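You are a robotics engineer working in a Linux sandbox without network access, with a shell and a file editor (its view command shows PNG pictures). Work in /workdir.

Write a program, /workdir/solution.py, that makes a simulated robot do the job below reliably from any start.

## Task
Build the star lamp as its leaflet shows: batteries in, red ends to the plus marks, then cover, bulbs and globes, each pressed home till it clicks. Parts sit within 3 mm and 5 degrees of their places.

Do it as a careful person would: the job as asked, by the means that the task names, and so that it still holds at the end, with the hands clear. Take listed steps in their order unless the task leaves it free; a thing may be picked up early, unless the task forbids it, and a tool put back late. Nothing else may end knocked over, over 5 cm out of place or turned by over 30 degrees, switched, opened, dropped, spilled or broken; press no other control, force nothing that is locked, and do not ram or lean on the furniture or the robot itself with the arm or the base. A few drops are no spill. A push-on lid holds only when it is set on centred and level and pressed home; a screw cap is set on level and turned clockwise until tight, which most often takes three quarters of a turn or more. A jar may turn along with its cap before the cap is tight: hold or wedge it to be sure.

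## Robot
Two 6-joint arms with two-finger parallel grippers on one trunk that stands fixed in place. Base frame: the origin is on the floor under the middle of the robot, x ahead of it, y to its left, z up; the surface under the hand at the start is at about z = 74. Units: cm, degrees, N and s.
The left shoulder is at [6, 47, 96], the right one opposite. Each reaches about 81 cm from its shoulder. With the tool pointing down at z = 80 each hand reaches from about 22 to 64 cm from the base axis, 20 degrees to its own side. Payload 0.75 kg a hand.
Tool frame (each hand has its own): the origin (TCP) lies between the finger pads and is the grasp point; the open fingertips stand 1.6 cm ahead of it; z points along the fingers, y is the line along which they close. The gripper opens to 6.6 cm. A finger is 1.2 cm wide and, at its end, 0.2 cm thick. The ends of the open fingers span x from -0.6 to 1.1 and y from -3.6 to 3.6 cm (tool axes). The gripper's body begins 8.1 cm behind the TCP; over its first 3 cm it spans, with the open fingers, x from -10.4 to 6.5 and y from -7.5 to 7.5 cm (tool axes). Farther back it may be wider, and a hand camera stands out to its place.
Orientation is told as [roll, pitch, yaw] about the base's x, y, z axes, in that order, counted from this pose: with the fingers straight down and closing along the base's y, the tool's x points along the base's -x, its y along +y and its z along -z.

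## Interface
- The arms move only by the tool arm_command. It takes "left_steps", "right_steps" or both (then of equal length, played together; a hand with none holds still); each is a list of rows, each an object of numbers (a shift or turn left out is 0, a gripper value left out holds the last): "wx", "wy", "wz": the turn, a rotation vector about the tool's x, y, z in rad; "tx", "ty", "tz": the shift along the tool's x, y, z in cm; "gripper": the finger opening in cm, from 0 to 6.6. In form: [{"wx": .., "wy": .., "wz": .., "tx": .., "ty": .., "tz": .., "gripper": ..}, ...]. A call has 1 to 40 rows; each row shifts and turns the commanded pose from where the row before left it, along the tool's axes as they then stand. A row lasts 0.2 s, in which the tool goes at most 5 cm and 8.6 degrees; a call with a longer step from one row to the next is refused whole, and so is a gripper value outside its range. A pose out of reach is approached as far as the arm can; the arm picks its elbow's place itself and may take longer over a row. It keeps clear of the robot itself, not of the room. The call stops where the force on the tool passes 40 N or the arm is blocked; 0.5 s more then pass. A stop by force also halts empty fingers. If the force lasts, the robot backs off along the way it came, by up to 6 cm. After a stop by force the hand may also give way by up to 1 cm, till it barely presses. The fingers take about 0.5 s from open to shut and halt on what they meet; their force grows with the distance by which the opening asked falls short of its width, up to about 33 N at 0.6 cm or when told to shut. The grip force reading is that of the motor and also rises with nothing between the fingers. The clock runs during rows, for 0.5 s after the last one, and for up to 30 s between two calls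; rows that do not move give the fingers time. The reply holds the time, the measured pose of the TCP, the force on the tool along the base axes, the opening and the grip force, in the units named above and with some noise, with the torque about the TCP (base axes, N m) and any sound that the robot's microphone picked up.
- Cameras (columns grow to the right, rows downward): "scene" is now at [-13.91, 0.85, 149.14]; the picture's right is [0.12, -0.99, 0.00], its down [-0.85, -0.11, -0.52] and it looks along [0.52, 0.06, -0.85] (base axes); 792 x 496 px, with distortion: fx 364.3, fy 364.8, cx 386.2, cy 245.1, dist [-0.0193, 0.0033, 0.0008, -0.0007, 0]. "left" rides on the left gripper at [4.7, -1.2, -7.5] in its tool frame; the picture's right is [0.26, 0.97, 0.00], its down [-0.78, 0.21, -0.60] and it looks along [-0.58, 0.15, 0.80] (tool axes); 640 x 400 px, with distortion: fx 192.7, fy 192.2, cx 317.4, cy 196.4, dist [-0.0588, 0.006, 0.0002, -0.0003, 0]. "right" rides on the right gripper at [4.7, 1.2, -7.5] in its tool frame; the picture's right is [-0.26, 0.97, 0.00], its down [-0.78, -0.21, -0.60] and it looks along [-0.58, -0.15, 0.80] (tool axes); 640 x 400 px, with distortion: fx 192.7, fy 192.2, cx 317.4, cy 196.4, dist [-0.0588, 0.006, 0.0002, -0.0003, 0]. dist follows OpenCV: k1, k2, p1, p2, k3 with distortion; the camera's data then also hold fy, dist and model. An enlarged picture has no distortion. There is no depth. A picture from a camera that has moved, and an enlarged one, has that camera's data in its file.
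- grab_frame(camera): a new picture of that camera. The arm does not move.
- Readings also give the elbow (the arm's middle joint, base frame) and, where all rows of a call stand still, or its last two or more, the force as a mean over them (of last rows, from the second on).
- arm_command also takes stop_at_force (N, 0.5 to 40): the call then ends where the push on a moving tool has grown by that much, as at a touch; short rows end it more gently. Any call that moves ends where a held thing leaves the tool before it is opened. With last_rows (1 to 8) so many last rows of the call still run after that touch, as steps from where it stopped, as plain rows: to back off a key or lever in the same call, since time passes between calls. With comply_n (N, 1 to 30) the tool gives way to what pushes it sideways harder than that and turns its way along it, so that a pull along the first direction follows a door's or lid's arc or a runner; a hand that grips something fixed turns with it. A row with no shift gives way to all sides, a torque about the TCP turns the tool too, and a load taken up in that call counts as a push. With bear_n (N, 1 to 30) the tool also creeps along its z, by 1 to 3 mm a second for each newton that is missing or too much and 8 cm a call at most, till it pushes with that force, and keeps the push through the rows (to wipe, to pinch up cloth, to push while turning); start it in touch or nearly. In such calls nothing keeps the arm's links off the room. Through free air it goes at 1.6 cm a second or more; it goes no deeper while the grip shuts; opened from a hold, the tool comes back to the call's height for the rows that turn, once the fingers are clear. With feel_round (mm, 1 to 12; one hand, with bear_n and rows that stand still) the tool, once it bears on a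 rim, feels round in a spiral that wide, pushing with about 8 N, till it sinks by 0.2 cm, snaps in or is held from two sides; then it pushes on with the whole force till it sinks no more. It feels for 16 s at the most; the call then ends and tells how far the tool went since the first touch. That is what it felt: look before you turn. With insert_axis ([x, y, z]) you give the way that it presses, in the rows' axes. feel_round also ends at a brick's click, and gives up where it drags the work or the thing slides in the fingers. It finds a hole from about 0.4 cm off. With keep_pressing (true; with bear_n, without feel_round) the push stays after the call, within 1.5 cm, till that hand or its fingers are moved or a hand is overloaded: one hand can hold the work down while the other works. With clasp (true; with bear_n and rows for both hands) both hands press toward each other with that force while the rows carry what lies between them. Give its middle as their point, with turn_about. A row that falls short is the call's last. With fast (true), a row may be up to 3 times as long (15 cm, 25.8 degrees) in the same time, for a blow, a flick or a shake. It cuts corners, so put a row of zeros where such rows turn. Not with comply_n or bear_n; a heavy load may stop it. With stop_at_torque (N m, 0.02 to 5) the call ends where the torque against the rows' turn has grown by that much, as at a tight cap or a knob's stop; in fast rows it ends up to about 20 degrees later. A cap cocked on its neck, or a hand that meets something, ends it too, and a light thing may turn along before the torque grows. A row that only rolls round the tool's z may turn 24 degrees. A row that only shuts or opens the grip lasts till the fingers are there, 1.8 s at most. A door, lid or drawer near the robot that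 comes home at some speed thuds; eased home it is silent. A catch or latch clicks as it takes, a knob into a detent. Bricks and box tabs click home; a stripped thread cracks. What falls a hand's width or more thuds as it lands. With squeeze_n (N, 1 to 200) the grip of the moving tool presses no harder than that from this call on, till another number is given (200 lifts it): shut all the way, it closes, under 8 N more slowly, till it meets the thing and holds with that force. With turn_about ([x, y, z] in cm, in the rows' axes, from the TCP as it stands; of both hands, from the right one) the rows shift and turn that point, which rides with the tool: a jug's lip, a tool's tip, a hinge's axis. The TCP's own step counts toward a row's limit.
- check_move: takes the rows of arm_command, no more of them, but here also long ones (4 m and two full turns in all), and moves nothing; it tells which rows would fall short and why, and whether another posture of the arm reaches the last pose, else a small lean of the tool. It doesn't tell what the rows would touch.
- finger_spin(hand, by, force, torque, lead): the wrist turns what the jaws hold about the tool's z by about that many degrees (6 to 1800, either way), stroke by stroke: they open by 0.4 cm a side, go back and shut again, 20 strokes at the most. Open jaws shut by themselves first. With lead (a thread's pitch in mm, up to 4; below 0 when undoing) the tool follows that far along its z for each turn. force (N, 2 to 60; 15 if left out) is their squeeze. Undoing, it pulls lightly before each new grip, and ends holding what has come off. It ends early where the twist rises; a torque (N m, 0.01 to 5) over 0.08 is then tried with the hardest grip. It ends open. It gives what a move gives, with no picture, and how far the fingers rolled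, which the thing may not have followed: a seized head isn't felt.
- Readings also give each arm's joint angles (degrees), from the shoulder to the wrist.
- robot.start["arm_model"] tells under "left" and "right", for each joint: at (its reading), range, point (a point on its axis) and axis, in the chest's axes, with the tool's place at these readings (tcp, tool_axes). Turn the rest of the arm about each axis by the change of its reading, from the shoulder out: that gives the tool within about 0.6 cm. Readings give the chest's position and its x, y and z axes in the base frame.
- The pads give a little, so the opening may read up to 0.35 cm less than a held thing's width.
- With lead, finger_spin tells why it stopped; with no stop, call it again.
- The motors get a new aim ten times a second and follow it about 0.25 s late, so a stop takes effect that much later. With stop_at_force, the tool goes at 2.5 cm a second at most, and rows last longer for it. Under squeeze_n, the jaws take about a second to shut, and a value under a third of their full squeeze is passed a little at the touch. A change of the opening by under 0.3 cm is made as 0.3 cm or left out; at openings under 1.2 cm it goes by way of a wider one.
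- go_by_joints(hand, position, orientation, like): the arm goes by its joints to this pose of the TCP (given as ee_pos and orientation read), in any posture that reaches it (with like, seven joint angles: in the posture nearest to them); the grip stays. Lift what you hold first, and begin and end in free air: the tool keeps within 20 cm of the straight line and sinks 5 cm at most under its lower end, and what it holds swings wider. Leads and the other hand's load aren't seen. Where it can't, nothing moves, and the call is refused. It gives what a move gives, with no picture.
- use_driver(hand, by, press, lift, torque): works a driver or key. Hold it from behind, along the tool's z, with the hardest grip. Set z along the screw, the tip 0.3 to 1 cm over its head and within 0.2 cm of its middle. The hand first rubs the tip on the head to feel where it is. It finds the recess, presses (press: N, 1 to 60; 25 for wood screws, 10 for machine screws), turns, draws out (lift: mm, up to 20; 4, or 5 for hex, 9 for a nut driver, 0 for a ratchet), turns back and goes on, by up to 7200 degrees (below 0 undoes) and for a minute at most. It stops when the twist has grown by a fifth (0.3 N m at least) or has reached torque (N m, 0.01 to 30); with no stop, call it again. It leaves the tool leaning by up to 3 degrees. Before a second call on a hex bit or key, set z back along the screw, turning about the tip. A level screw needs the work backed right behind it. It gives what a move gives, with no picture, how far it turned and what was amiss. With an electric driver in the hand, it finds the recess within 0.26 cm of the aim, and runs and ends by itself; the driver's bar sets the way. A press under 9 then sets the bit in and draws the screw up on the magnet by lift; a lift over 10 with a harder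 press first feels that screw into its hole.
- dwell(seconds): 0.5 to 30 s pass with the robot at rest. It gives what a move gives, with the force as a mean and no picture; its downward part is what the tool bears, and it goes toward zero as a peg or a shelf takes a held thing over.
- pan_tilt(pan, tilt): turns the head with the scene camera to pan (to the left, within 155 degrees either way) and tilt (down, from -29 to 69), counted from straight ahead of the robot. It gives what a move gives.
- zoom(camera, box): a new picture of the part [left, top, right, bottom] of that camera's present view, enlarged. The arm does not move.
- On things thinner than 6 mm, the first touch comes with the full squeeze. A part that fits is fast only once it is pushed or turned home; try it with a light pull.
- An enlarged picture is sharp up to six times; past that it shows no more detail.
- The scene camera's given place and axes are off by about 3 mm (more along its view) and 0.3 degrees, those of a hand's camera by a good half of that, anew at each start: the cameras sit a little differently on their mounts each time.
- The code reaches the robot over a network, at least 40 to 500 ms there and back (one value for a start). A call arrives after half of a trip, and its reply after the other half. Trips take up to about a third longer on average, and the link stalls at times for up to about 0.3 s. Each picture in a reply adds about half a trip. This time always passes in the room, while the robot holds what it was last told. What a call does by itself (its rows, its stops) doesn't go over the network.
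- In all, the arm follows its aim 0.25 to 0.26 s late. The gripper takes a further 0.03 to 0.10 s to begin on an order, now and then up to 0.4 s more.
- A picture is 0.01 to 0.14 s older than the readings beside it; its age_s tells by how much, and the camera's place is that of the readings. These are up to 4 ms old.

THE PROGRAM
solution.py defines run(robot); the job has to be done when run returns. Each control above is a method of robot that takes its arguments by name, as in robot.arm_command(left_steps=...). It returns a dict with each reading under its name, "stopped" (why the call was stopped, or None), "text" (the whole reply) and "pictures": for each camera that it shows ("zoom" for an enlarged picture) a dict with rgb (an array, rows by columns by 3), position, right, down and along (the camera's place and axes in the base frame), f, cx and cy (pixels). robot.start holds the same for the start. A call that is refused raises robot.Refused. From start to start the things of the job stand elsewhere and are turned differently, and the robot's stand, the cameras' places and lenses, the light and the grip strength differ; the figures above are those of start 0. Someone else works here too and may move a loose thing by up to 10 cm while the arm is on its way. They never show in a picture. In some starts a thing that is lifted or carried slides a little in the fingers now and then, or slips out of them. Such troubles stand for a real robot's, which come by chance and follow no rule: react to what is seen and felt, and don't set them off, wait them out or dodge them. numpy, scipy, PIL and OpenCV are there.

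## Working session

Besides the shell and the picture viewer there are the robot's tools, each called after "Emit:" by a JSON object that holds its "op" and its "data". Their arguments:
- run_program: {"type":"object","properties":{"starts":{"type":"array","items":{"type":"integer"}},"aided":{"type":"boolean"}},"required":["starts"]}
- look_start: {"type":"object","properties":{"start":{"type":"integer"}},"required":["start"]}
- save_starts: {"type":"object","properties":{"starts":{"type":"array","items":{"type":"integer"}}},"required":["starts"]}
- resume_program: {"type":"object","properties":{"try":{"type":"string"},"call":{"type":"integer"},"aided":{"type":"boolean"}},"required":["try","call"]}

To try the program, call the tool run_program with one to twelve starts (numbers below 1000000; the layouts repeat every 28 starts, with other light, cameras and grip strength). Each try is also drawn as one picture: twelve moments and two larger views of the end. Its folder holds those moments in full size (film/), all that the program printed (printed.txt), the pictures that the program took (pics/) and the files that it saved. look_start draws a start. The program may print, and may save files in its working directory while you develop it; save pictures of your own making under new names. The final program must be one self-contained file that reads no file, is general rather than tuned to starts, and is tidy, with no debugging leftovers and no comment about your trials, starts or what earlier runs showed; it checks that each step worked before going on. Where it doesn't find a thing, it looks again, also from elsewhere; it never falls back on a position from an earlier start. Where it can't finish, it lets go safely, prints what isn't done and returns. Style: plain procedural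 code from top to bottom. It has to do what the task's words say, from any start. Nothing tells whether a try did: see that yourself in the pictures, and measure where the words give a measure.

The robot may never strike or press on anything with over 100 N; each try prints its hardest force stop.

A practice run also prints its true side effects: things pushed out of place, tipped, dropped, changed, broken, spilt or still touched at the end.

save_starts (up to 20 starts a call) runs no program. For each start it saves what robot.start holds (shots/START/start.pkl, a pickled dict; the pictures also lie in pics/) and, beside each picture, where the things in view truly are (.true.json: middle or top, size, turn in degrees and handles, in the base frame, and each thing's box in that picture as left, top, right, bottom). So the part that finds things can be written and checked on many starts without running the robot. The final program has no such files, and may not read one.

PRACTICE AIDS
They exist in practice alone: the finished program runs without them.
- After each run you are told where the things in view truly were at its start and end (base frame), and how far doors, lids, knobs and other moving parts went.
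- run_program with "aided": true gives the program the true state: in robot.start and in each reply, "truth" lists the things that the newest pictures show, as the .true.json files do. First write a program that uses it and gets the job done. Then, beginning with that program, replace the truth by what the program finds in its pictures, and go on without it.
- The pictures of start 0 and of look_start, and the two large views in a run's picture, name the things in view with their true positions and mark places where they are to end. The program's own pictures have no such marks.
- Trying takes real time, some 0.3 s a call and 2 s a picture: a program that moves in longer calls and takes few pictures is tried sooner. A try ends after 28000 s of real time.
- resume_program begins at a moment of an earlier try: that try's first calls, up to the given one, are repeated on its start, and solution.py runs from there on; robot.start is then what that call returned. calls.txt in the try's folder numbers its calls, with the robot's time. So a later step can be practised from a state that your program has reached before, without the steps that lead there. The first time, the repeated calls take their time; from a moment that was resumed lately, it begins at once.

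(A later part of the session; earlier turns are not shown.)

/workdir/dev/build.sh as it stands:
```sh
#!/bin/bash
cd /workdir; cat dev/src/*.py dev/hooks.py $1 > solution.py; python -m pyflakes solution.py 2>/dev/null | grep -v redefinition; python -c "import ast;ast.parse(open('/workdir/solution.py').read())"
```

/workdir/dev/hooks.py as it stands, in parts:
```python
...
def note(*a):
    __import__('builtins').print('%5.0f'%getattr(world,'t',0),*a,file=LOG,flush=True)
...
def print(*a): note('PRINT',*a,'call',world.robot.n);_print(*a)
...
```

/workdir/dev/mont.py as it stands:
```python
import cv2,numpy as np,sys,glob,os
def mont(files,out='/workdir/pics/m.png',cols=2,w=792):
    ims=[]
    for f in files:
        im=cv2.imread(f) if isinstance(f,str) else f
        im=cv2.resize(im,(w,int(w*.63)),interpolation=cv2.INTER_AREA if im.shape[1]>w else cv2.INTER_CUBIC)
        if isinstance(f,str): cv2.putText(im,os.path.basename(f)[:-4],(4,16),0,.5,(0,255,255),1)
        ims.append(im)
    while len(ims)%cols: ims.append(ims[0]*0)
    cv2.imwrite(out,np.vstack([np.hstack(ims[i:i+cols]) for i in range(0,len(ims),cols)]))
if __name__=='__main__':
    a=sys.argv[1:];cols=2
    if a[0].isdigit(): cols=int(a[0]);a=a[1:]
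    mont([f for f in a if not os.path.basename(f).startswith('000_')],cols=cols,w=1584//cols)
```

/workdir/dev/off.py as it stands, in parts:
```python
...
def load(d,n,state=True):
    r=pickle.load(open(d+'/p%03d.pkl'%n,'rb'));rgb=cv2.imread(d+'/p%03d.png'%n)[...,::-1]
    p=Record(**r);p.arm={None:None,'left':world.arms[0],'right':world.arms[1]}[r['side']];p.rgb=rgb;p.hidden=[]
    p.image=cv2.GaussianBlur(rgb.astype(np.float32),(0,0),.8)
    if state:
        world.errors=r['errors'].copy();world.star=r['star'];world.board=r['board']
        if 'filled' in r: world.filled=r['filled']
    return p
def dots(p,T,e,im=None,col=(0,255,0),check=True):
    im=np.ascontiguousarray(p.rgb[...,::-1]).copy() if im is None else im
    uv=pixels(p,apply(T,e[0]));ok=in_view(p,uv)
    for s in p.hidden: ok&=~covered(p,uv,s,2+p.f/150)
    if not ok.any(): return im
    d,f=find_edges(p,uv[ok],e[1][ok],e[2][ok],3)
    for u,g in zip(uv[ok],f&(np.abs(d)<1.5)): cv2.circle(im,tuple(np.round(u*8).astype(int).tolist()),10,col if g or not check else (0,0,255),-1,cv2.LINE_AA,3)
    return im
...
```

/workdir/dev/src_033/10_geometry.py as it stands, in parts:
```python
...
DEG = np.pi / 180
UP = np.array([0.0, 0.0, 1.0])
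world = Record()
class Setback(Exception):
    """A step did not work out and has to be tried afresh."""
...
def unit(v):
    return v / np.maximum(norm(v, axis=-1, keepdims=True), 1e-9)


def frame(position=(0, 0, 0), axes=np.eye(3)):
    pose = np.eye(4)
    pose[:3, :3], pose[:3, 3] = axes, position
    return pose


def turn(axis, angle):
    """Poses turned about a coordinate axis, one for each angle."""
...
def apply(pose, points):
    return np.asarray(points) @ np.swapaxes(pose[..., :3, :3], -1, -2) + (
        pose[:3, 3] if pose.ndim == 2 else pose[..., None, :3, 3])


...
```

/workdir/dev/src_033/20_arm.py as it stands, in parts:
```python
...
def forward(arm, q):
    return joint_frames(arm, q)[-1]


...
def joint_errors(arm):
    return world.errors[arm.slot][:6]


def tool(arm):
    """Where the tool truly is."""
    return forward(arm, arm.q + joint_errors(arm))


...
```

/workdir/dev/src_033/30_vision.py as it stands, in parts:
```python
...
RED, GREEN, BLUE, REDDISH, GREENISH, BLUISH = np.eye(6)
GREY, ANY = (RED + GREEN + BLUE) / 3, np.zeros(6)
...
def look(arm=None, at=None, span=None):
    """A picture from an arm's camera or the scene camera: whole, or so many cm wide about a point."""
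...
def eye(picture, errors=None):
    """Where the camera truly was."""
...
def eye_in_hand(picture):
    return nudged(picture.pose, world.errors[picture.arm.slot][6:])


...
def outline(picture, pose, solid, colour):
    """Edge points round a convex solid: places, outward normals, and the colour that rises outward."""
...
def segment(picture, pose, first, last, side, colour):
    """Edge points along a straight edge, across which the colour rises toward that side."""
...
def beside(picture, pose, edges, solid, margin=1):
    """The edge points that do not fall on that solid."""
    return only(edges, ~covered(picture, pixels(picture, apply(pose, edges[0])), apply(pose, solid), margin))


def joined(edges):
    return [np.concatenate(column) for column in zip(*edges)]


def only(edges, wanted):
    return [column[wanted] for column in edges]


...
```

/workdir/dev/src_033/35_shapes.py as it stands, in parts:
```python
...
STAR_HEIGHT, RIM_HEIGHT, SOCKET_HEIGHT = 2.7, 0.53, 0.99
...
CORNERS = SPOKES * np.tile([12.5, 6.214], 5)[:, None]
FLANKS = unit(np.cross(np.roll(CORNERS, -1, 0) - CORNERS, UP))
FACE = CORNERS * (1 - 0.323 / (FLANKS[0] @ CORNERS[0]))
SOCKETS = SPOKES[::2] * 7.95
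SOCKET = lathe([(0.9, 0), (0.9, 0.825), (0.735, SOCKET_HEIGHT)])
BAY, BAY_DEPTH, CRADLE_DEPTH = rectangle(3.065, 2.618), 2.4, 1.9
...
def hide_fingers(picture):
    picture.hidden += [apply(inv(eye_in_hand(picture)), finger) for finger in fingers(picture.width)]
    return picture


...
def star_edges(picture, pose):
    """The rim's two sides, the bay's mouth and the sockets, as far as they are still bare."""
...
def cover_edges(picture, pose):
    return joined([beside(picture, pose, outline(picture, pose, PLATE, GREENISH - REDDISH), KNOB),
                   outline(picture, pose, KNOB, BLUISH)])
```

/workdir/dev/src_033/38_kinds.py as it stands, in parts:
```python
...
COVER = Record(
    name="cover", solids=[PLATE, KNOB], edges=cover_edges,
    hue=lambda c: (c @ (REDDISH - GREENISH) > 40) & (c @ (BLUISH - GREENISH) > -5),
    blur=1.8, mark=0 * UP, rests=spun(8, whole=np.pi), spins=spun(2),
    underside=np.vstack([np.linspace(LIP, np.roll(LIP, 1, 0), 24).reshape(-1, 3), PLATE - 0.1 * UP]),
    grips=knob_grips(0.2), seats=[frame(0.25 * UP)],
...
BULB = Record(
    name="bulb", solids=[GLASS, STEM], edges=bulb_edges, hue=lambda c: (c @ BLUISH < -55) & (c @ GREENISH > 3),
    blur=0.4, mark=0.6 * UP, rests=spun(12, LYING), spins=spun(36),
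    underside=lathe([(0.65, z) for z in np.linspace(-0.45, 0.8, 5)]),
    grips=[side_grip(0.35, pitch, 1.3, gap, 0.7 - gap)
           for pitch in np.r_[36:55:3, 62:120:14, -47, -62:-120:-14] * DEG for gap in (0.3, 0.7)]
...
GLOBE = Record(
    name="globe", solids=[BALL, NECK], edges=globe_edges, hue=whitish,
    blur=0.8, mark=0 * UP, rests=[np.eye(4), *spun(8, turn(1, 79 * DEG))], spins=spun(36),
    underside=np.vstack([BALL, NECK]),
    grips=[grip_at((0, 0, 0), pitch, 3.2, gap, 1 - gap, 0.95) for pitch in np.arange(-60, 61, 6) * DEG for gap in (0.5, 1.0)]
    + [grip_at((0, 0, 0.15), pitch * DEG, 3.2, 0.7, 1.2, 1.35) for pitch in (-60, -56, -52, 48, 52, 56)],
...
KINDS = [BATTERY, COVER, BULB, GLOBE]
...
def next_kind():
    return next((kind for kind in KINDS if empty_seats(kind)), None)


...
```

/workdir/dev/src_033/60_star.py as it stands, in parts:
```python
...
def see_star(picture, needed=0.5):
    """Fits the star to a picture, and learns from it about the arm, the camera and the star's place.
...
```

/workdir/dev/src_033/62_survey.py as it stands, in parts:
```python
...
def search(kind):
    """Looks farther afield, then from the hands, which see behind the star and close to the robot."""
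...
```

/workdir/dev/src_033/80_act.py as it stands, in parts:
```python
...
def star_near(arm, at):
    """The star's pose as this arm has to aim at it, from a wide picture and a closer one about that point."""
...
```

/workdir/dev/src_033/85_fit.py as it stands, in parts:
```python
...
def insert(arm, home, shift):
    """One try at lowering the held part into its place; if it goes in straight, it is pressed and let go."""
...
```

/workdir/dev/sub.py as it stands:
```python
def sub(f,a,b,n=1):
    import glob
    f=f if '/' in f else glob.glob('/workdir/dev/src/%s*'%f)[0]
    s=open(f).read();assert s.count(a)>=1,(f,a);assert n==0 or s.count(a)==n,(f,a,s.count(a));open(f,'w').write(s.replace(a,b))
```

```bash
cd /workdir; cat > /tmp/e.py <<'EOF'
import sys;sys.path.insert(0,'/workdir/dev')
from sub import sub
sub('38',"""            arm.held, world.presses = None, 0
""","""            world.presses = 0
            if arm.held and arm.held.kind is kind:
                arm.held = None
""")
sub('85',"""        insert(arm, home, shift)
        if not arm.held:
""","""        insert(arm, home, shift)
        if KINDS.index(kind) > KINDS.index(next_kind() or kind):
            raise Setback(f"a {next_kind().name} has come loose")
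        if not arm.held:
""")
EOF
python /tmp/e.py
cat > /tmp/t1.py <<'EOF'
_descend2=descend
def descend(arm,pose,point,step=0.45):
    if getattr(world,'H',None) is not None and arm.held and arm.held.kind in(BULB,GLOBE):
        q=arm.q;p=look(arm,world.H[:3,3],24);arm.q=q
        pickle.dump(dict(H=world.H,home=world.home,in_hand=arm.held.in_hand,tool=tool(arm),kind=arm.held.kind.name,n=p.n,goal=pose,doubt=world.doubt),open('m%03d.pkl'%p.n,'wb'));note('MOUTH p%d'%p.n)
    return _descend2(arm,pose,point,step)
EOF
dev/build.sh /tmp/t1.py; python - <<'EOF'
import json,glob
print(open(glob.glob('/workdir/shots/13/**/*scene*.true.json',recursive=True)[0]).read()[:700])
EOF
```

```text
{"time_s": 0.0, "things": [{"name": "marquee star", "centre": [56.1, 0.0, 76.7], "size": [23.8, 22.6, 3.7], "yaw": -90.0, "tilt": 0, "foot_top_z": [74.9, 78.6], "box": [295, 246, 379, 316]}, {"name": "green battery", "centre": [38.2, -16.5, 75.4], "size": [5.0, 1.4, 1.4], "yaw": -180.0, "tilt": 16, "foot_top_z": [74.0, 76.7], "box": [404, 313, 413, 333]}, {"name": "green battery", "centre": [46.3, -35.7, 75.6], "size": [5.0, 1.4, 1.4], "yaw": -38.0, "tilt": 0, "foot_top_z": [74.9, 76.3], "box": [464, 281, 474, 296]}, {"name": "battery cover", "centre": [50.9, -24.2, 75.9], "size": [6.0, 7.0, 2.0], "yaw": -176.0, "tilt": 0, "foot_top_z": [74.9, 76.9], "box": [411, 272, 440, 293]}, {"name": "a
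```

Emit:
{"op": "run_program", "data": {"starts": [49,53,55,75,52], "aided": true}}

```text
start 49: the program ran to its end; ended at 1001 s after 544 calls; force stops 0; side effects: none; picture: runs/034_start49/film.png
truly, at the start (base frame, cm): marquee star middle [56.1, 0.0, 76.7], turned -90.0 degrees; green battery middle [25.8, -1.4, 74.7], turned -157.0 degrees; green battery middle [49.7, -15.8, 75.6], turned 15.0 degrees; battery cover middle [43.9, -27.1, 75.9], turned 0.0 degrees; amber bulb middle [48.0, 37.6, 75.6], turned 2.0 degrees; amber bulb middle [49.4, 19.5, 75.5], turned -13.0 degrees; amber bulb middle [43.1, 18.5, 75.5], turned -41.0 degrees; amber bulb middle [42.7, 22.8, 75.6], turned 56.0 degrees; amber bulb middle [37.4, 34.2, 74.6], turned -145.0 degrees; white globe middle [53.3, 33.7, 76.7], turned -128.0 degrees; white globe middle [58.0, 16.8, 76.7], turned 57.0 degrees; white globe middle [57.0, -20.0, 76.7], turned -33.0 degrees; white globe middle [68.0, -29.4, 76.7], turned -73.0 degrees; white globe middle [68.0, -18.2, 76.7], turned 66.0 degrees; star lamp board middle [56.2, 0.0, 74.9], turned -90.0 degrees
truly, at the end (base frame, cm): marquee star middle [51.6, -0.9, 76.7], turned -92.0 degrees; green battery middle [51.6, -0.9, 76.4], turned -92.0 degrees; green battery middle [49.1, -0.9, 76.5], turned -92.0 degrees; battery cover middle [50.4, -0.9, 78.3], turned -92.0 degrees; amber bulb middle [44.0, 4.0, 79.1], turned -104.0 degrees; amber bulb middle [53.0, 6.6, 79.1], turned 85.0 degrees; amber bulb middle [58.4, -1.1, 79.1], turned 71.0 degrees; amber bulb middle [52.6, -8.6, 79.1], turned -178.0 degrees; amber bulb middle [43.8, -5.4, 79.1], turned 76.0 degrees; white globe middle [44.0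, 4.0, 79.5], turned 40.0 degrees; white globe middle [53.0, 6.6, 79.5], turned 12.0 degrees; white globe middle [43.8, -5.4, 79.5], turned 110.0 degrees; white globe middle [52.6, -8.6, 79.5], turned -136.0 degrees; white globe middle [58.4, -1.1, 79.5], turned 125.0 degrees
The lamp is built: every part has clicked home.

start 53: the program ran to its end; ended at 1107 s after 718 calls; force stops 0; side effects: none; picture: runs/034_start53/film.png
truly, at the start (base frame, cm): marquee star middle [56.1, -5.0, 76.7], turned -90.0 degrees; green battery middle [32.9, -13.7, 74.7], turned -166.0 degrees; green battery middle [49.7, -24.0, 75.6], turned 90.0 degrees; battery cover middle [48.0, -32.7, 75.9], turned -138.0 degrees; amber bulb middle [40.7, 28.5, 75.5], turned -18.0 degrees; amber bulb middle [49.2, 31.4, 75.5], turned -24.0 degrees; amber bulb middle [34.7, 13.8, 74.6], turned -43.0 degrees; amber bulb middle [39.4, 12.2, 75.5], turned -66.0 degrees; amber bulb middle [46.0, 14.4, 75.5], turned 26.0 degrees; white globe middle [51.5, 26.6, 76.7], turned 100.0 degrees; white globe middle [69.0, 21.0, 76.7], turned -105.0 degrees; white globe middle [68.2, -27.9, 76.7], turned -58.0 degrees; white globe middle [64.6, -40.5, 76.7], turned -176.0 degrees; white globe middle [57.7, -30.5, 76.7], turned 11.0 degrees; star lamp board middle [56.2, -5.0, 74.9], turned -90.0 degrees
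truly, at the end (base frame, cm): marquee star middle [55.6, -5.5, 76.7], turned -90.0 degrees; green battery middle [53.2, -5.5, 76.4], turned -90.0 degrees; battery cover middle [54.4, -5.5, 78.3], turned -90.0 degrees; amber bulb middle [48.0, -0.8, 79.1], turned 163.0 degrees; amber bulb middle [56.9, -13.1, 79.1], turned -116.0 degrees; amber bulb middle [56.9, 2.1, 79.1], turned 86.0 degrees; amber bulb middle [48.0, -10.2, 79.1], turned 159.0 degrees; white globe middle [56.9, 2.1, 79.5], turned 133.0 degrees; white globe middle [62.4, -5.5, 79.5], turned 59.0 degrees; white globe middle [56.9, -13.1, 79.5], turned 39.0 degrees; white globe middle [48.0, -0.8, 79.5], turned 111.0 degrees; white globe middle [48.0, -10.2, 79.5], turned 60.0 degrees
Setback: the bulb is not where it was.
Setback: the globe is not where it was.
The lamp is built: every part has clicked home.

start 55: the program ran to its end; ended at 1250 s after 594 calls; force stops 0; side effects: none; picture: runs/034_start55/film.png
truly, at the start (base frame, cm): marquee star middle [56.1, 0.0, 76.7], turned -90.0 degrees; green battery middle [49.5, -36.8, 75.6], turned 165.0 degrees; green battery middle [26.5, -22.2, 74.7], turned -41.0 degrees; battery cover middle [46.7, -29.0, 75.9], turned -90.0 degrees; amber bulb middle [48.7, 20.4, 75.5], turned 19.0 degrees; amber bulb middle [49.7, 36.8, 75.5], turned -48.0 degrees; amber bulb middle [38.4, 16.1, 74.6], turned -95.0 degrees; amber bulb middle [28.8, 18.0, 74.6], turned 58.0 degrees; amber bulb middle [42.4, 19.2, 75.5], turned -78.0 degrees; white globe middle [68.2, 18.8, 76.7], turned -127.0 degrees; white globe middle [54.7, 27.5, 76.7], turned -7.0 degrees; white globe middle [63.2, -25.4, 76.7], turned -32.0 degrees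; white globe middle [67.9, -33.7, 76.7], turned -113.0 degrees; white globe middle [54.6, -28.2, 76.7], turned -72.0 degrees; star lamp board middle [56.2, 0.0, 74.9], turned -90.0 degrees
truly, at the end (base frame, cm): marquee star middle [51.9, -0.6, 76.7], turned -90.0 degrees; green battery middle [52.0, -0.6, 76.4], turned -90.0 degrees; green battery middle [49.4, -0.6, 76.4], turned -90.0 degrees; battery cover middle [50.7, -0.6, 78.3], turned 90.0 degrees; amber bulb middle [53.2, -8.2, 79.1], turned 32.0 degrees; amber bulb middle [58.7, -0.6, 79.1], turned -125.0 degrees; amber bulb middle [53.1, 7.0, 79.1], turned 107.0 degrees; amber bulb middle [44.2, 4.0, 79.1], turned 159.0 degrees; white globe middle [53.1, 7.0, 79.5], turned -124.0 degrees; white globe middle [44.2, 4.0, 79.5], turned 133.0 degrees; white globe middle [53.2, -8.2, 79.5], turned 107.0 degrees; white globe middle [58.7, -0.6, 79.5], turned -113.0 degrees; white globe middle [44.3, -5.4, 79.5], turned 30.0 degrees
Setback: the bulb is not where it was.
Setback: the fingers did not get hold.
The lamp is built: every part has clicked home.

start 75: the program ran to its end; ended at 1360 s after 691 calls; force stops 0; side effects: none; picture: runs/034_start75/film.png
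truly, at the start (base frame, cm): marquee star middle [56.1, 10.0, 76.7], turned -90.0 degrees; green battery middle [29.2, -9.9, 74.7], turned 142.0 degrees; green battery middle [49.7, -18.7, 75.6], turned -73.0 degrees; battery cover middle [46.7, -27.4, 75.9], turned -5.0 degrees; amber bulb middle [33.5, 3.9, 74.6], turned 170.0 degrees; amber bulb middle [49.8, 37.1, 75.5], turned -72.0 degrees; amber bulb middle [39.8, 28.2, 75.5], turned 36.0 degrees; amber bulb middle [41.6, 47.8, 75.5], turned -54.0 degrees; amber bulb middle [47.3, 46.9, 75.5], turned -40.0 degrees; white globe middle [64.4, 44.8, 76.7], turned 89.0 degrees; white globe middle [63.1, 39.2, 76.7], turned -1.0 degrees; white globe middle [60.9, -26.2, 76.7], turned 12.0 degrees; white globe middle [55.0, -26.2, 76.7], turned -83.0 degrees; white globe middle [65.3, -18.3, 76.7], turned -71.0 degrees; star lamp board middle [56.2, 10.0, 74.9], turned -90.0 degrees
truly, at the end (base frame, cm): marquee star middle [55.5, 9.8, 76.7], turned -92.0 degrees; green battery middle [55.6, 9.8, 76.4], turned -92.0 degrees; battery cover middle [54.3, 9.8, 78.3], turned 88.0 degrees; amber bulb middle [47.7, 5.3, 79.1], turned 169.0 degrees; amber bulb middle [56.6, 2.2, 79.1], turned 162.0 degrees; amber bulb middle [48.0, 14.7, 79.1], turned -178.0 degrees; amber bulb middle [57.0, 17.4, 79.1], turned 129.0 degrees; white globe middle [57.0, 17.4, 79.5], turned -31.0 degrees; white globe middle [47.7, 5.3, 79.5], turned -75.0 degrees; white globe middle [48.0, 14.7, 79.5], turned -78.0 degrees; white globe middle [56.6, 2.2, 79.5], turned -98.0 degrees; white globe middle [62.3, 9.6, 79.5], turned 43.0 degrees
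Setback: the cover does not click home.
Setback: the cover does not click home.
The lamp is built: every part has clicked home.

start 52: the program ran to its end; ended at 1297 s after 768 calls; force stops 0; side effects: none; picture: runs/034_start52/film.png
truly, at the start (base frame, cm): marquee star middle [56.1, 0.0, 76.7], turned -90.0 degrees; green battery middle [40.5, -19.9, 75.6], turned -97.0 degrees; green battery middle [27.7, -8.2, 74.7], turned 66.0 degrees; battery cover middle [48.3, -34.2, 75.9], turned -94.0 degrees; amber bulb middle [48.0, 17.9, 75.5], turned -43.0 degrees; amber bulb middle [40.0, 31.2, 75.5], turned -51.0 degrees; amber bulb middle [30.3, 22.1, 74.6], turned 19.0 degrees; amber bulb middle [34.7, 36.0, 74.6], turned -18.0 degrees; amber bulb middle [48.0, 24.6, 75.5], turned -40.0 degrees; white globe middle [65.6, 34.4, 76.7], turned -116.0 degrees; white globe middle [61.9, 27.5, 76.7], turned -91.0 degrees; white globe middle [70.8, -26.1, 76.7], turned -34.0 degrees; white globe middle [61.0, -18.9, 76.7], turned -85.0 degrees; white globe middle [55.9, -28.2, 76.7], turned 179.0 degrees; star lamp board middle [56.2, 0.0, 74.9], turned -90.0 degrees
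truly, at the end (base frame, cm): marquee star middle [51.9, -1.1, 76.7], turned -90.0 degrees; green battery middle [49.4, -1.1, 76.5], turned -90.0 degrees; green battery middle [51.9, -1.1, 76.4], turned -90.0 degrees; battery cover middle [50.7, -1.1, 78.3], turned 90.0 degrees; amber bulb middle [58.7, -1.1, 79.1], turned -155.0 degrees; amber bulb middle [44.2, 3.7, 79.1], turned 160.0 degrees; amber bulb middle [44.2, -5.8, 79.1], turned 151.0 degrees; amber bulb middle [53.1, -8.7, 79.1], turned -119.0 degrees; amber bulb middle [53.2, 6.5, 79.1], turned 74.0 degrees; white globe middle [53.2, 6.5, 79.5], turned 113.0 degrees; white globe middle [44.2, 3.7, 79.5], turned 137.0 degrees; white globe middle [58.7, -1.1, 79.5], turned -9.0 degrees; white globe middle [53.1, -8.7, 79.5], turned -65.0 degrees; white globe middle [44.2, -5.8, 79.5], turned 47.0 degrees
Setback: the bulb does not go in.
The lamp is built: every part has clicked home.
```

```bash
cd /workdir; for s in 49 53 55 75 52; do echo -n "$s: "; grep -E "INSERT" runs/034_start$s/log.txt | awk '{printf "%s%s ", substr($3,1,2), substr($4,1,1)}' | sed 's/buM/m/g; s/buO/B/g; s/glM/n/g; s/glO/G/g; s/ //g'; echo; done
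cat > dev/t_mouth.py <<'EOF'
exec(open('/workdir/dev/off.py').read())
import re
def mouths(run):
  for d in sorted(glob.glob('runs/%03d_start*'%run)):
    for l in open(d+'/log.txt'):
        if ' PLAN ' in l: k=0
        m=re.search(r'MOUTH p(\d+)',l)
        if m: n=int(m[1])
        m=re.search(r'INSERT (bulb|globe) (\w+).*call (\d+) (\w+) tilt (\d+)',l)
        if not m: continue
        k+=1;M=Record(**pickle.load(open(d+'/m%03d.pkl'%n,'rb')));p=load(d,n);M.p=p;M.res=m[2][0];M.k=k;M.s=d.split('start')[1];M.d=d;M.tilt=int(m[5]);M.K=BULB if M.kind=='bulb' else GLOBE
        T=p.truth if isinstance(p.truth,list) else p.truth['things'];P=M.tool@M.in_hand
        cov=[t for t in T if 'cover' in t['name']];star=[t for t in T if 'marq' in t['name']]
        mine=[t for t in T if t['name'].endswith(M.kind) and t['centre'][2]>(79.6 if M.kind=='bulb' else 80.0)]
        if not mine or not star: continue
        M.true=min(mine,key=lambda t:norm(t['centre'][:2]-P[:2,3]))
        yaw=(star[0]['yaw']+90)*DEG;S=frame((*(np.array(star[0]['centre'][:2])-1.194*np.array([np.cos(yaw),np.sin(yaw)])),77.6))@turn(2,yaw)
        if cov: S[:2,3]=(S[:2,3]+cov[0]['centre'][:2])/2
        sock=min(apply(S,SOCKETS*8/7.95),key=lambda s:norm(s[:2]-M.true['centre'][:2]))
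        if M.kind=='globe':
            b=[t for t in T if t['name'].endswith('bulb') and norm(t['centre'][:2]-sock[:2])<.5]
            if b: sock[:2]=(sock[:2]+2*np.array(b[0]['centre'][:2]))/3
        M.real=np.array(M.true['centre'])-sock-(M.home[2,3]-.25*(M.kind=='globe'))*UP
        M.est=P[:3,3]-M.H[:3,3]
        M.r=unit(P[:2,3]-p.arm.shoulder[:2]);M.t=np.array([-M.r[1],M.r[0]])*p.arm.mirror[0];M.reach=norm(P[:2,3]-p.arm.shoulder[:2])
        M.pol=lambda v,M=M:np.array([v[:2]@M.r,v[:2]@M.t,v[2]])
        yield M
if __name__=='__main__':
  for kind in('bulb','globe'):
    E=[]
    for M in mouths(int(sys.argv[1])):
        if M.kind!=kind: continue
        e=M.pol(M.real-M.est);E.append(np.r_[e,M.reach,M.res!='M'])
        if M.k<=2 and kind=='bulb' or M.res=='M': print(M.s,kind[:2],M.res,M.k,M.p.side[0],int(M.reach),M.tilt,'real',M.pol(M.real)[:2],'err',e,'tilt',M.true['tilt'])
    E=np.array(E);print(kind,len(E),E.mean(0),E.std(0),'far',E[E[:,3]>66].mean(0),E[E[:,3]>66].std(0))
EOF
python dev/t_mouth.py 34
```

```text
49: baObaRcoRBBBBBGGGGnG
53: baObaRcoRmBmBmmmBBmBGGGnGnnnG
55: baRbaOcoOBBmBBbuRGGGglRG
75: baMbaObaOcoRcoOBBBBmmBGGGGG
52: baRbaRcoRBmBmBBmmmmmmBGglRGglRnG
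49 bu O 1 l 57 39 real [-0.03  0.01] err [-0.01  0.07  0.18] tilt 2
49 bu O 1 l 62 46 real [0.13 0.14] err [0.02 0.14 0.06] tilt 1
49 bu O 1 l 64 53 real [-0.03  0.05] err [0.02 0.1  0.03] tilt 0
49 bu O 1 l 71 43 real [0.04 0.11] err [0.   0.18 0.13] tilt 1
49 bu O 1 r 60 36 real [0.01 0.08] err [-0.04  0.05  0.23] tilt 2
52 bu O 1 l 59 54 real [ 0.05 -0.09] err [ 0.03 -0.09 -0.03] tilt 0
52 bu M 1 l 66 54 real [ 0.06 -0.08] err [ 0.06 -0.08 -0.08] tilt 0
52 bu O 2 l 66 54 real [ 0.12 -0.01] err [ 0.1  -0.1  -0.09] tilt 5
52 bu M 1 l 64 45 real [-0.05 -0.05] err [-0.17 -0.02  0.13] tilt 0
52 bu O 2 l 64 44 real [-0.12  0.02] err [-0.16  0.02  0.15] tilt 0
52 bu O 1 r 63 53 real [0.07 0.11] err [0.05 0.03 0.08] tilt 0
52 bu M 1 r 72 45 real [0.09 0.2 ] err [0.09 0.11 0.04] tilt 0
52 bu M 2 r 72 45 real [0.1  0.19] err [0.12 0.31 0.13] tilt 1
52 bu M 3 r 73 45 real [0.27 0.45] err [0.1  0.34 0.02] tilt 1
52 bu M 4 r 72 45 real [-0.04  0.2 ] err [0.07 0.28 0.12] tilt 1
52 bu M 5 r 72 46 real [0.07 0.55] err [0.05 0.35 0.12] tilt 0
52 bu M 6 r 73 47 real [ 0.29 -0.04] err [0.08 0.11 0.05] tilt 0
53 bu M 1 l 63 47 real [-0.07  0.04] err [0.02 0.08 0.1 ] tilt 0
53 bu O 2 l 63 46 real [0.   0.11] err [-0.    0.11  0.11] tilt 0
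53 bu M 1 l 67 51 real [0.09 0.04] err [0.11 0.09 0.2 ] tilt 0
53 bu O 2 l 67 50 real [ 0.08 -0.03] err [0.05 0.04 0.15] tilt 0
53 bu M 1 l 70 45 real [ 0.12 -0.  ] err [0.1  0.11 0.02] tilt 0
53 bu M 2 l 70 45 real [0.18 0.08] err [ 0.11  0.12 -0.02] tilt 1
53 bu M 3 l 70 47 real [0.16 0.22] err [ 0.08  0.15 -0.02] tilt 4
53 bu O 1 r 61 42 real [-0.11  0.03] err [-0.05  0.07  0.22] tilt 2
53 bu M 1 r 70 45 real [0.12 0.34] err [0.14 0.36 0.19] tilt 1
53 bu O 2 r 70 45 real [0.02 0.14] err [0.03 0.05 0.14] tilt 1
55 bu O 1 l 57 51 real [ 0.01 -0.03] err [-0.03 -0.08  0.09] tilt 0
55 bu O 1 l 64 53 real [ 0.13 -0.03] err [ 0.02 -0.03 -0.04] tilt 0
55 bu M 1 l 61 47 real [-0.01  0.05] err [0.06 0.03 0.05] tilt 0
55 bu O 2 l 61 47 real [-0.1  -0.05] err [-0.08  0.01  0.07] tilt 1
55 bu O 1 r 60 49 real [0.07 0.01] err [0.11 0.   0.11] tilt 1
55 bu R 1 l 71 41 real [-0.09  0.09] err [-0.11  0.13  0.12] tilt 1
75 bu O 1 l 53 51 real [0.17 0.06] err [0.07 0.04 0.03] tilt 1
75 bu O 1 l 59 46 real [-0.06  0.01] err [-0.06  0.04  0.03] tilt 0
75 bu O 1 l 58 53 real [-0.01 -0.13] err [ 0.01 -0.02  0.02] tilt 0
75 bu O 1 r 70 37 real [-0.05  0.08] err [0.01 0.13 0.12] tilt 0
75 bu M 1 l 67 38 real [0.01 0.16] err [0.07 0.1  0.14] tilt 0
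75 bu M 2 l 67 38 real [0.05 0.19] err [0.04 0.13 0.17] tilt 6
bulb 42 [ 0.03  0.09  0.08 66.27  0.6 ] [0.07 0.11 0.08 5.26 0.49] far [ 0.07  0.13  0.08 70.45  0.39] [0.05 0.12 0.08 2.15 0.49]
49 gl M 1 r 69 36 real [0.16 0.12] err [ 0.19  0.1  -0.01] tilt 1
52 gl M 1 r 69 35 real [0.03 0.12] err [0.09 0.15 0.03] tilt 0
53 gl M 1 l 67 36 real [0.04 0.05] err [ 0.1  -0.    0.06] tilt 0
53 gl M 1 r 70 36 real [0.16 0.12] err [0.14 0.14 0.06] tilt 1
53 gl M 2 r 70 36 real [0.08 0.06] err [0.13 0.11 0.11] tilt 2
53 gl M 3 r 70 36 real [0.18 0.26] err [0.06 0.16 0.03] tilt 2
globe 31 [ 0.04  0.07  0.05 63.7   0.81] [0.08 0.08 0.05 5.42 0.4 ] far [ 0.1   0.11  0.05 69.47  0.54] [0.06 0.05 0.06 0.97 0.5 ]
```

```bash
cd /workdir; cat > /tmp/t.py <<'EOF'
exec(open('/workdir/dev/t_mouth.py').read().split("if __name__")[0])
R=[];ims=[]
for M in mouths(34):
    p=hide_fingers(M.p);held=inv(eye_in_hand(p))@M.in_hand;p.hidden+=[apply(held,s) for s in M.K.solids]
    world.doubt=M.doubt.copy();world.star=M.H@inv(M.home);S0=world.star;e0=world.errors.copy();cam=eye(p)
    seen=see_star(p)
    if seen is None: d=np.full(3,np.nan)
    else: d=(cam@seen@M.home)[:3,3]-M.H[:3,3]
    e=M.real-M.est;seat=int(round(np.degrees(np.arctan2(M.home[1,3],M.home[0,3]))/72))*M.p.arm.mirror[0]
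    g=M.p.arm.mirror[0];Y=M.tool[:3,1]
    R.append([M.kind=='globe',seat,g,M.reach,*M.pol(e),*M.pol(e+d),e[0],e[1]*g,e@Y*g,M.k,int(M.s),*M.pol(-d)])
    if M.reach>69 and seen is not None and len(ims)<6 and M.k==1: ims.append(dots(p,seen,star_edges(p,seen)))
R=np.array(R);mont(ims,cols=3,w=528)
for k in(0,1):
  for seat in(-2,-1,0,1,2):
    m=(R[:,0]==k)&(R[:,1]==seat)
    if m.any(): print(k,seat,m.sum(),'reach %.0f'%R[m,3].mean(),'hover',R[m,4:7].mean(0),R[m,4:7].std(0),'mouth',np.nanmean(R[m,7:10],0),np.nanstd(R[m,7:10],0),'xy',R[m,10:13].mean(0),np.isnan(R[m,7]).sum())
m=(R[:,1]==0);print(R[m][:,[0,2,14,13,4,5,15,16,17]])
EOF
python /tmp/t.py
```

```text
0 -2 9 reach 67 hover [ 0.06  0.04 -0.02] [0.06 0.09 0.04] mouth [ 0.05  0.03 -0.01] [0.06 0.07 0.05] xy [ 0.07 -0.03 -0.01] 0
0 0 14 reach 71 hover [0.06 0.18 0.11] [0.06 0.12 0.05] mouth [0.08 0.16 0.09] [0.07 0.09 0.06] xy [ 0.16  0.11 -0.19] 0
0 1 13 reach 64 hover [-0.01  0.04  0.12] [0.09 0.05 0.06] mouth [0.   0.05 0.12] [0.08 0.04 0.07] xy [ 0.02  0.04 -0.03] 0
0 2 6 reach 59 hover [0.01 0.02 0.08] [0.03 0.08 0.07] mouth [0.   0.02 0.09] [0.03 0.07 0.06] xy [ 0.03  0.01 -0.01] 0
1 -2 2 reach 61 hover [0.02 0.03 0.03] [0.   0.01 0.03] mouth [-0.01  0.02  0.06] [0.02 0.02 0.06] xy [0.03 0.01 0.02] 0
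1 0 10 reach 70 hover [0.12 0.13 0.03] [0.05 0.02 0.04] mouth [0.1  0.1  0.02] [0.04 0.04 0.04] xy [ 0.17  0.03 -0.16] 0
1 1 11 reach 64 hover [0.02 0.03 0.07] [0.07 0.06 0.06] mouth [0.03 0.02 0.05] [0.06 0.05 0.06] xy [ 0.03  0.01 -0.01] 0
1 2 8 reach 57 hover [-0.01  0.07  0.04] [0.05 0.1  0.05] mouth [-0.    0.06  0.04] [0.04 0.09 0.06] xy [0.04 0.06 0.01] 0
[[ 0.    1.   49.    1.    0.    0.18  0.02  0.   -0.  ]
 [ 1.   -1.   49.    1.    0.19  0.1   0.03  0.06 -0.01]
 [ 1.   -1.   49.    2.    0.09  0.15 -0.01  0.07  0.02]
 [ 0.   -1.   52.    1.    0.09  0.11 -0.07  0.07  0.05]
 [ 0.   -1.   52.    2.    0.12  0.31 -0.05  0.09  0.04]
 [ 0.   -1.   52.    3.    0.1   0.34 -0.    0.12  0.05]
 [ 0.   -1.   52.    4.    0.07  0.28 -0.04  0.08  0.03]
 [ 0.   -1.   52.    5.    0.05  0.35 -0.04  0.17  0.1 ]
 [ 0.   -1.   52.    6.    0.08  0.11 -0.04 -0.1  -0.05]
 [ 0.   -1.   52.    7.    0.07  0.01 -0.04 -0.02 -0.03]
 [ 1.   -1.   52.    1.    0.09  0.15  0.02  0.06  0.01]
 [ 1.   -1.   52.    2.    0.19  0.13  0.03  0.06  0.02]
 [ 0.   -1.   53.    1.    0.14  0.36  0.02 -0.01  0.  ]
 [ 0.   -1.   53.    2.    0.03  0.05  0.01  0.02 -0.01]
 [ 1.   -1.   53.    1.    0.14  0.14  0.02  0.03  0.02]
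 [ 1.   -1.   53.    2.    0.13  0.11  0.02  0.01  0.03]
 [ 1.   -1.   53.    3.    0.06  0.16  0.02 -0.01 -0.  ]
 [ 1.   -1.   53.    4.    0.1   0.14  0.01  0.    0.03]
 [ 0.    1.   55.    1.   -0.11  0.13 -0.01  0.02  0.02]
 [ 1.   -1.   55.    1.    0.04  0.12 -0.01  0.06  0.06]
 [ 0.    1.   75.    1.    0.07  0.1  -0.02 -0.04 -0.02]
 [ 0.    1.   75.    2.    0.04  0.13 -0.02 -0.01 -0.01]
 [ 0.    1.   75.    3.    0.1   0.11  0.05 -0.02 -0.01]
 [ 1.    1.   75.    1.    0.13  0.14  0.    0.01 -0.01]]
```

View /workdir/pics/m.png

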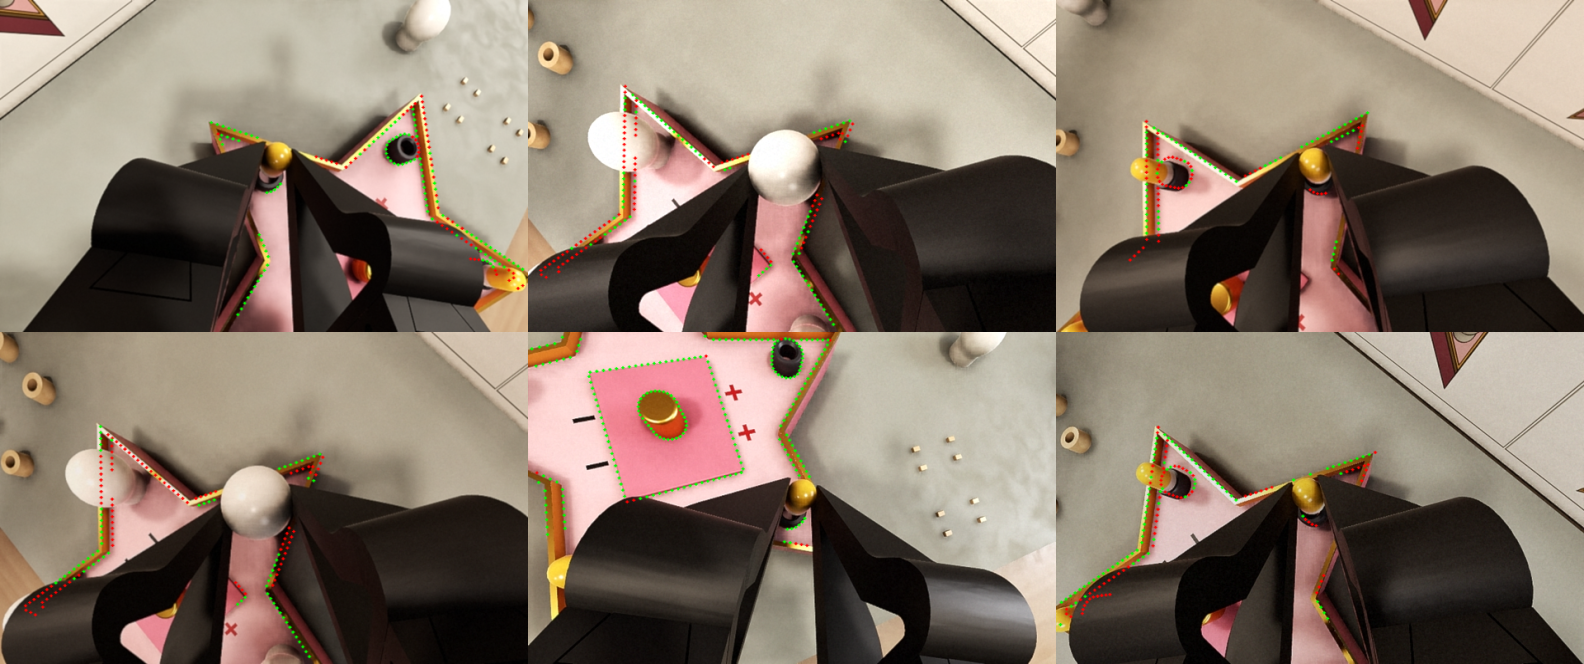

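```bash
cd /workdir; cat > /tmp/t.py <<'EOF'
exec(open('/workdir/dev/t_mouth.py').read().split("if __name__")[0])
ims=[]
for M in mouths(34):
    if (M.s,M.kind,M.k) in(('52','bulb',3),('53','globe',1),('53','bulb',1)) and M.reach>69.5 and abs(M.home[1,3])<1:
        for n in (M.n-2,M.n-1):
            p=hide_fingers(load(M.d,n));load(M.d,M.n);held=inv(eye_in_hand(p))@M.in_hand;p.hidden+=[apply(held,s) for s in M.K.solids]
            T=inv(eye(p))@M.H@inv(M.home);im=dots(p,T,star_edges(p,T));print(M.s,M.kind,n,p.f,p.size);ims.append(im)
mont(ims[:6],cols=2,w=792)
EOF
python /tmp/t.py
```

```text
52 bulb 94 163.1 (640, 397)
52 bulb 95 294.3 (640, 397)
53 bulb 103 163.1 (640, 397)
53 bulb 104 307.8 (640, 397)
53 globe 151 163.1 (640, 397)
53 globe 152 334.6 (640, 397)
```

View /workdir/pics/m.png

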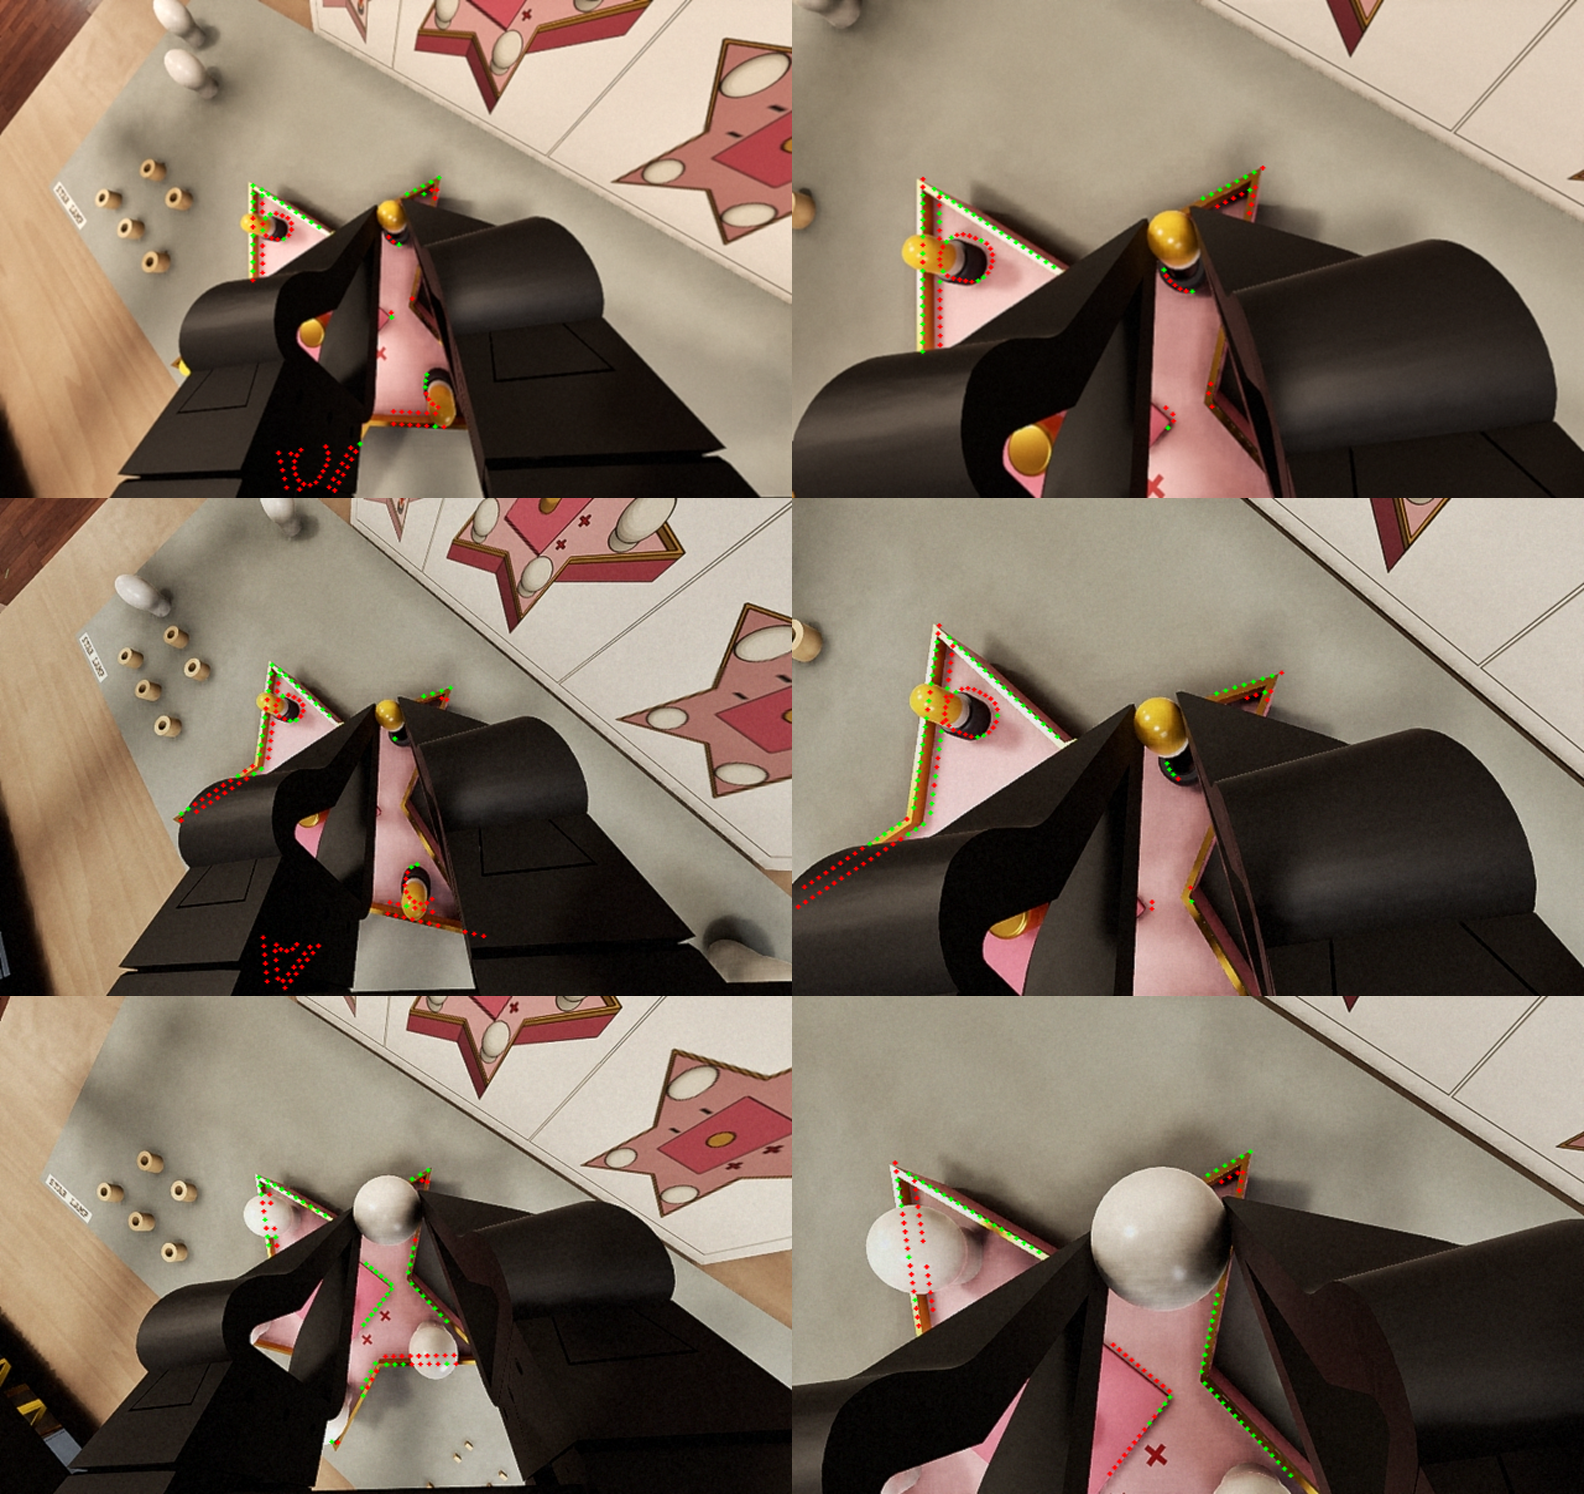

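```bash
cd /workdir; cat > dev/t_near.py <<'EOF'
exec(open('/workdir/dev/t_mouth.py').read().split("if __name__")[0])
MS=list(mouths(34))
for M in MS:
    M.pics=[load(M.d,n) for n in(M.n-2,M.n-1)];c=[c for c in cps(M.d) if c<M.pics[0].call][-1];M.w=cp(M.d,c)
def replay(M):
    global look
    a=M.pics[0];world.errors=a.errors.copy();world.star=a.star;world.board=a.board.copy();world.filled=a.filled;world.doubt=M.w['doubt'].copy()
    it=iter(M.pics);arm=a.arm;arm.held=Record(in_hand=M.in_hand,kind=M.K)
    def look(*x):
        p=next(it);p.hidden=[];return p
    try: H=star_near(arm,None)@M.home
    except Setback: return np.full(3,np.nan)
    return M.real-((forward(arm,M.p.q+joint_errors(arm))@M.in_hand)[:3,3]-H[:3,3])
_ss=see_star;SH=[]
def see_star(p,needed=.5):
    global fit
    f=fit;b=[]
    def fit(*a): r=f(*a);b.append(r);return r
    r=_ss(p,needed);fit=f;b=max(b,key=lambda r:r.count);SH.append((b.share,b.count,r is None));return r
def score(name):
    SH.clear();t0=time.time();E=np.array([M.pol(replay(M)) for M in MS]);far=np.array([abs(M.home[1,3])<1 for M in MS]);S=np.array(SH)
    print('%-12s far'%name,np.nanmean(E[far],0),np.nanstd(E[far],0),'near',np.nanmean(E[~far],0),np.nanstd(E[~far],0),'max %.2f'%np.nanmax(norm(E[:,:2],axis=1)),'nan',np.isnan(E[:,0]).sum(),'share',np.percentile(S[:,0],[0,10,50]),'count',np.percentile(S[:,1],[0,10,50]),'fails',S[:,2].sum(),'%.0fs'%(time.time()-t0),flush=True);return E
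EOF
cat > /tmp/t.py <<'EOF'
exec(open('/workdir/dev/t_near.py').read())
O=dict(outer=1,foot=0,parts=0,inner=BLUE,top=1)
def star_edges(picture, pose):
    viewer, edges = inv(pose)[:3, 3], []
    for i, flank in enumerate(FLANKS):
        ends = [i, (i + 1) % 10]
        out=(viewer - FACE[i]) @ flank > 0
        if not out or O['top']: edges.append(segment(picture, pose, *(FACE[ends] + UP * RIM_HEIGHT * out), -flank, O['inner']))
        if (viewer - CORNERS[i]) @ flank < 0:
            if O['outer']: edges.append(segment(picture, pose, *(CORNERS[ends] + UP * RIM_HEIGHT), flank, BLUE if O['outer']==1 else O['oc']))
        elif O['foot']:
            e=segment(picture, pose, *(CORNERS[ends] - UP * STAR_HEIGHT), flank, GREENISH-REDDISH)
            top=e[0]+(viewer-e[0])*(STAR_HEIGHT+.2)/(viewer[2]+STAR_HEIGHT);o=top@FLANKS.T>FLANKS[0]@CORNERS[0]
            edges.append(only(e,(o[:,::2]&o[:,1::2]).any(1)))
    if world.filled["cover"]:
        points, normals, colours = cover_edges(picture, pose @ COVER.seats[0])
        edges.append((apply(COVER.seats[0], points), normals, colours))
    else:
        edges += [segment(picture, pose, BAY[i], BAY[i - 1], BAY[i] + BAY[i - 1], GREEN) for i in range(4)]
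    edges = joined(edges)
    for socket in SOCKETS:
        edges = beside(picture, pose, edges, SOCKET + socket, 3)
    return joined([edges] + [outline(picture, pose, SOCKET + socket, GREEN)
                             for i, socket in enumerate(SOCKETS) if i not in world.filled["globe"]])
for name,o in(('base',{}),('no outer',dict(outer=0)),('no outer,top',dict(outer=0,top=0)),('foot',dict(outer=0,foot=1)),('outer any',dict(outer=2,oc=ANY)),('outer bluish',dict(outer=2,oc=BLUISH)),('outer -redd',dict(outer=2,oc=-REDDISH)),('outer b-r',dict(outer=2,oc=BLUE-RED))):
    k=dict(O);O.update(o);score(name);O=k
EOF
timeout 560 python /tmp/t.py
```

```text
base         far [0.07 0.14 0.06] [0.07 0.09 0.05] near [-0.01  0.01  0.05] [0.06 0.05 0.07] max 0.35 nan 0 share [0.46 0.56 0.82] count [ 33.   49.5 163. ] fails 4.0 31s
no outer     far [0.04 0.1  0.11] [0.06 0.06 0.08] near [-0.02  0.01  0.05] [0.06 0.05 0.07] max 0.26 nan 1 share [0.5  0.62 0.88] count [ 22.   38.5 131.5] fails 17.0 15s
no outer,top far [0.01 0.07 0.11] [0.04 0.04 0.05] near [-0.01  0.01  0.05] [0.06 0.05 0.07] max 0.13 nan 18 share [0.52 0.77 0.94] count [ 14.   24.  118.5] fails 41.0 9s
foot         far [0.   0.05 0.1 ] [0.05 0.05 0.05] near [-0.    0.01  0.03] [0.06 0.04 0.07] max 0.17 nan 0 share [0.48 0.69 0.89] count [ 30.  46. 151.] fails 8.0 16s
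outer any    far [0.03 0.09 0.1 ] [0.06 0.1  0.07] near [-0.01  0.    0.04] [0.06 0.05 0.07] max 0.37 nan 0 share [0.46 0.6  0.87] count [ 40.   52.  176.5] fails 2.0 21s
outer bluish far [0.03 0.11 0.09] [0.07 0.12 0.05] near [-0.01  0.01  0.04] [0.06 0.05 0.07] max 0.43 nan 0 share [0.4  0.57 0.88] count [ 34.   50.5 175. ] fails 7.0 23s
outer -redd  far [0.05 0.13 0.09] [0.07 0.13 0.05] near [-0.01  0.01  0.04] [0.06 0.05 0.07] max 0.42 nan 0 share [0.4  0.57 0.85] count [ 34.   51.5 174. ] fails 9.0 24s
outer b-r    far [0.02 0.07 0.09] [0.06 0.07 0.05] near [-0.01  0.01  0.04] [0.06 0.05 0.07] max 0.28 nan 0 share [0.39 0.59 0.88] count [ 33.  51. 176.] fails 7.0 22s
```

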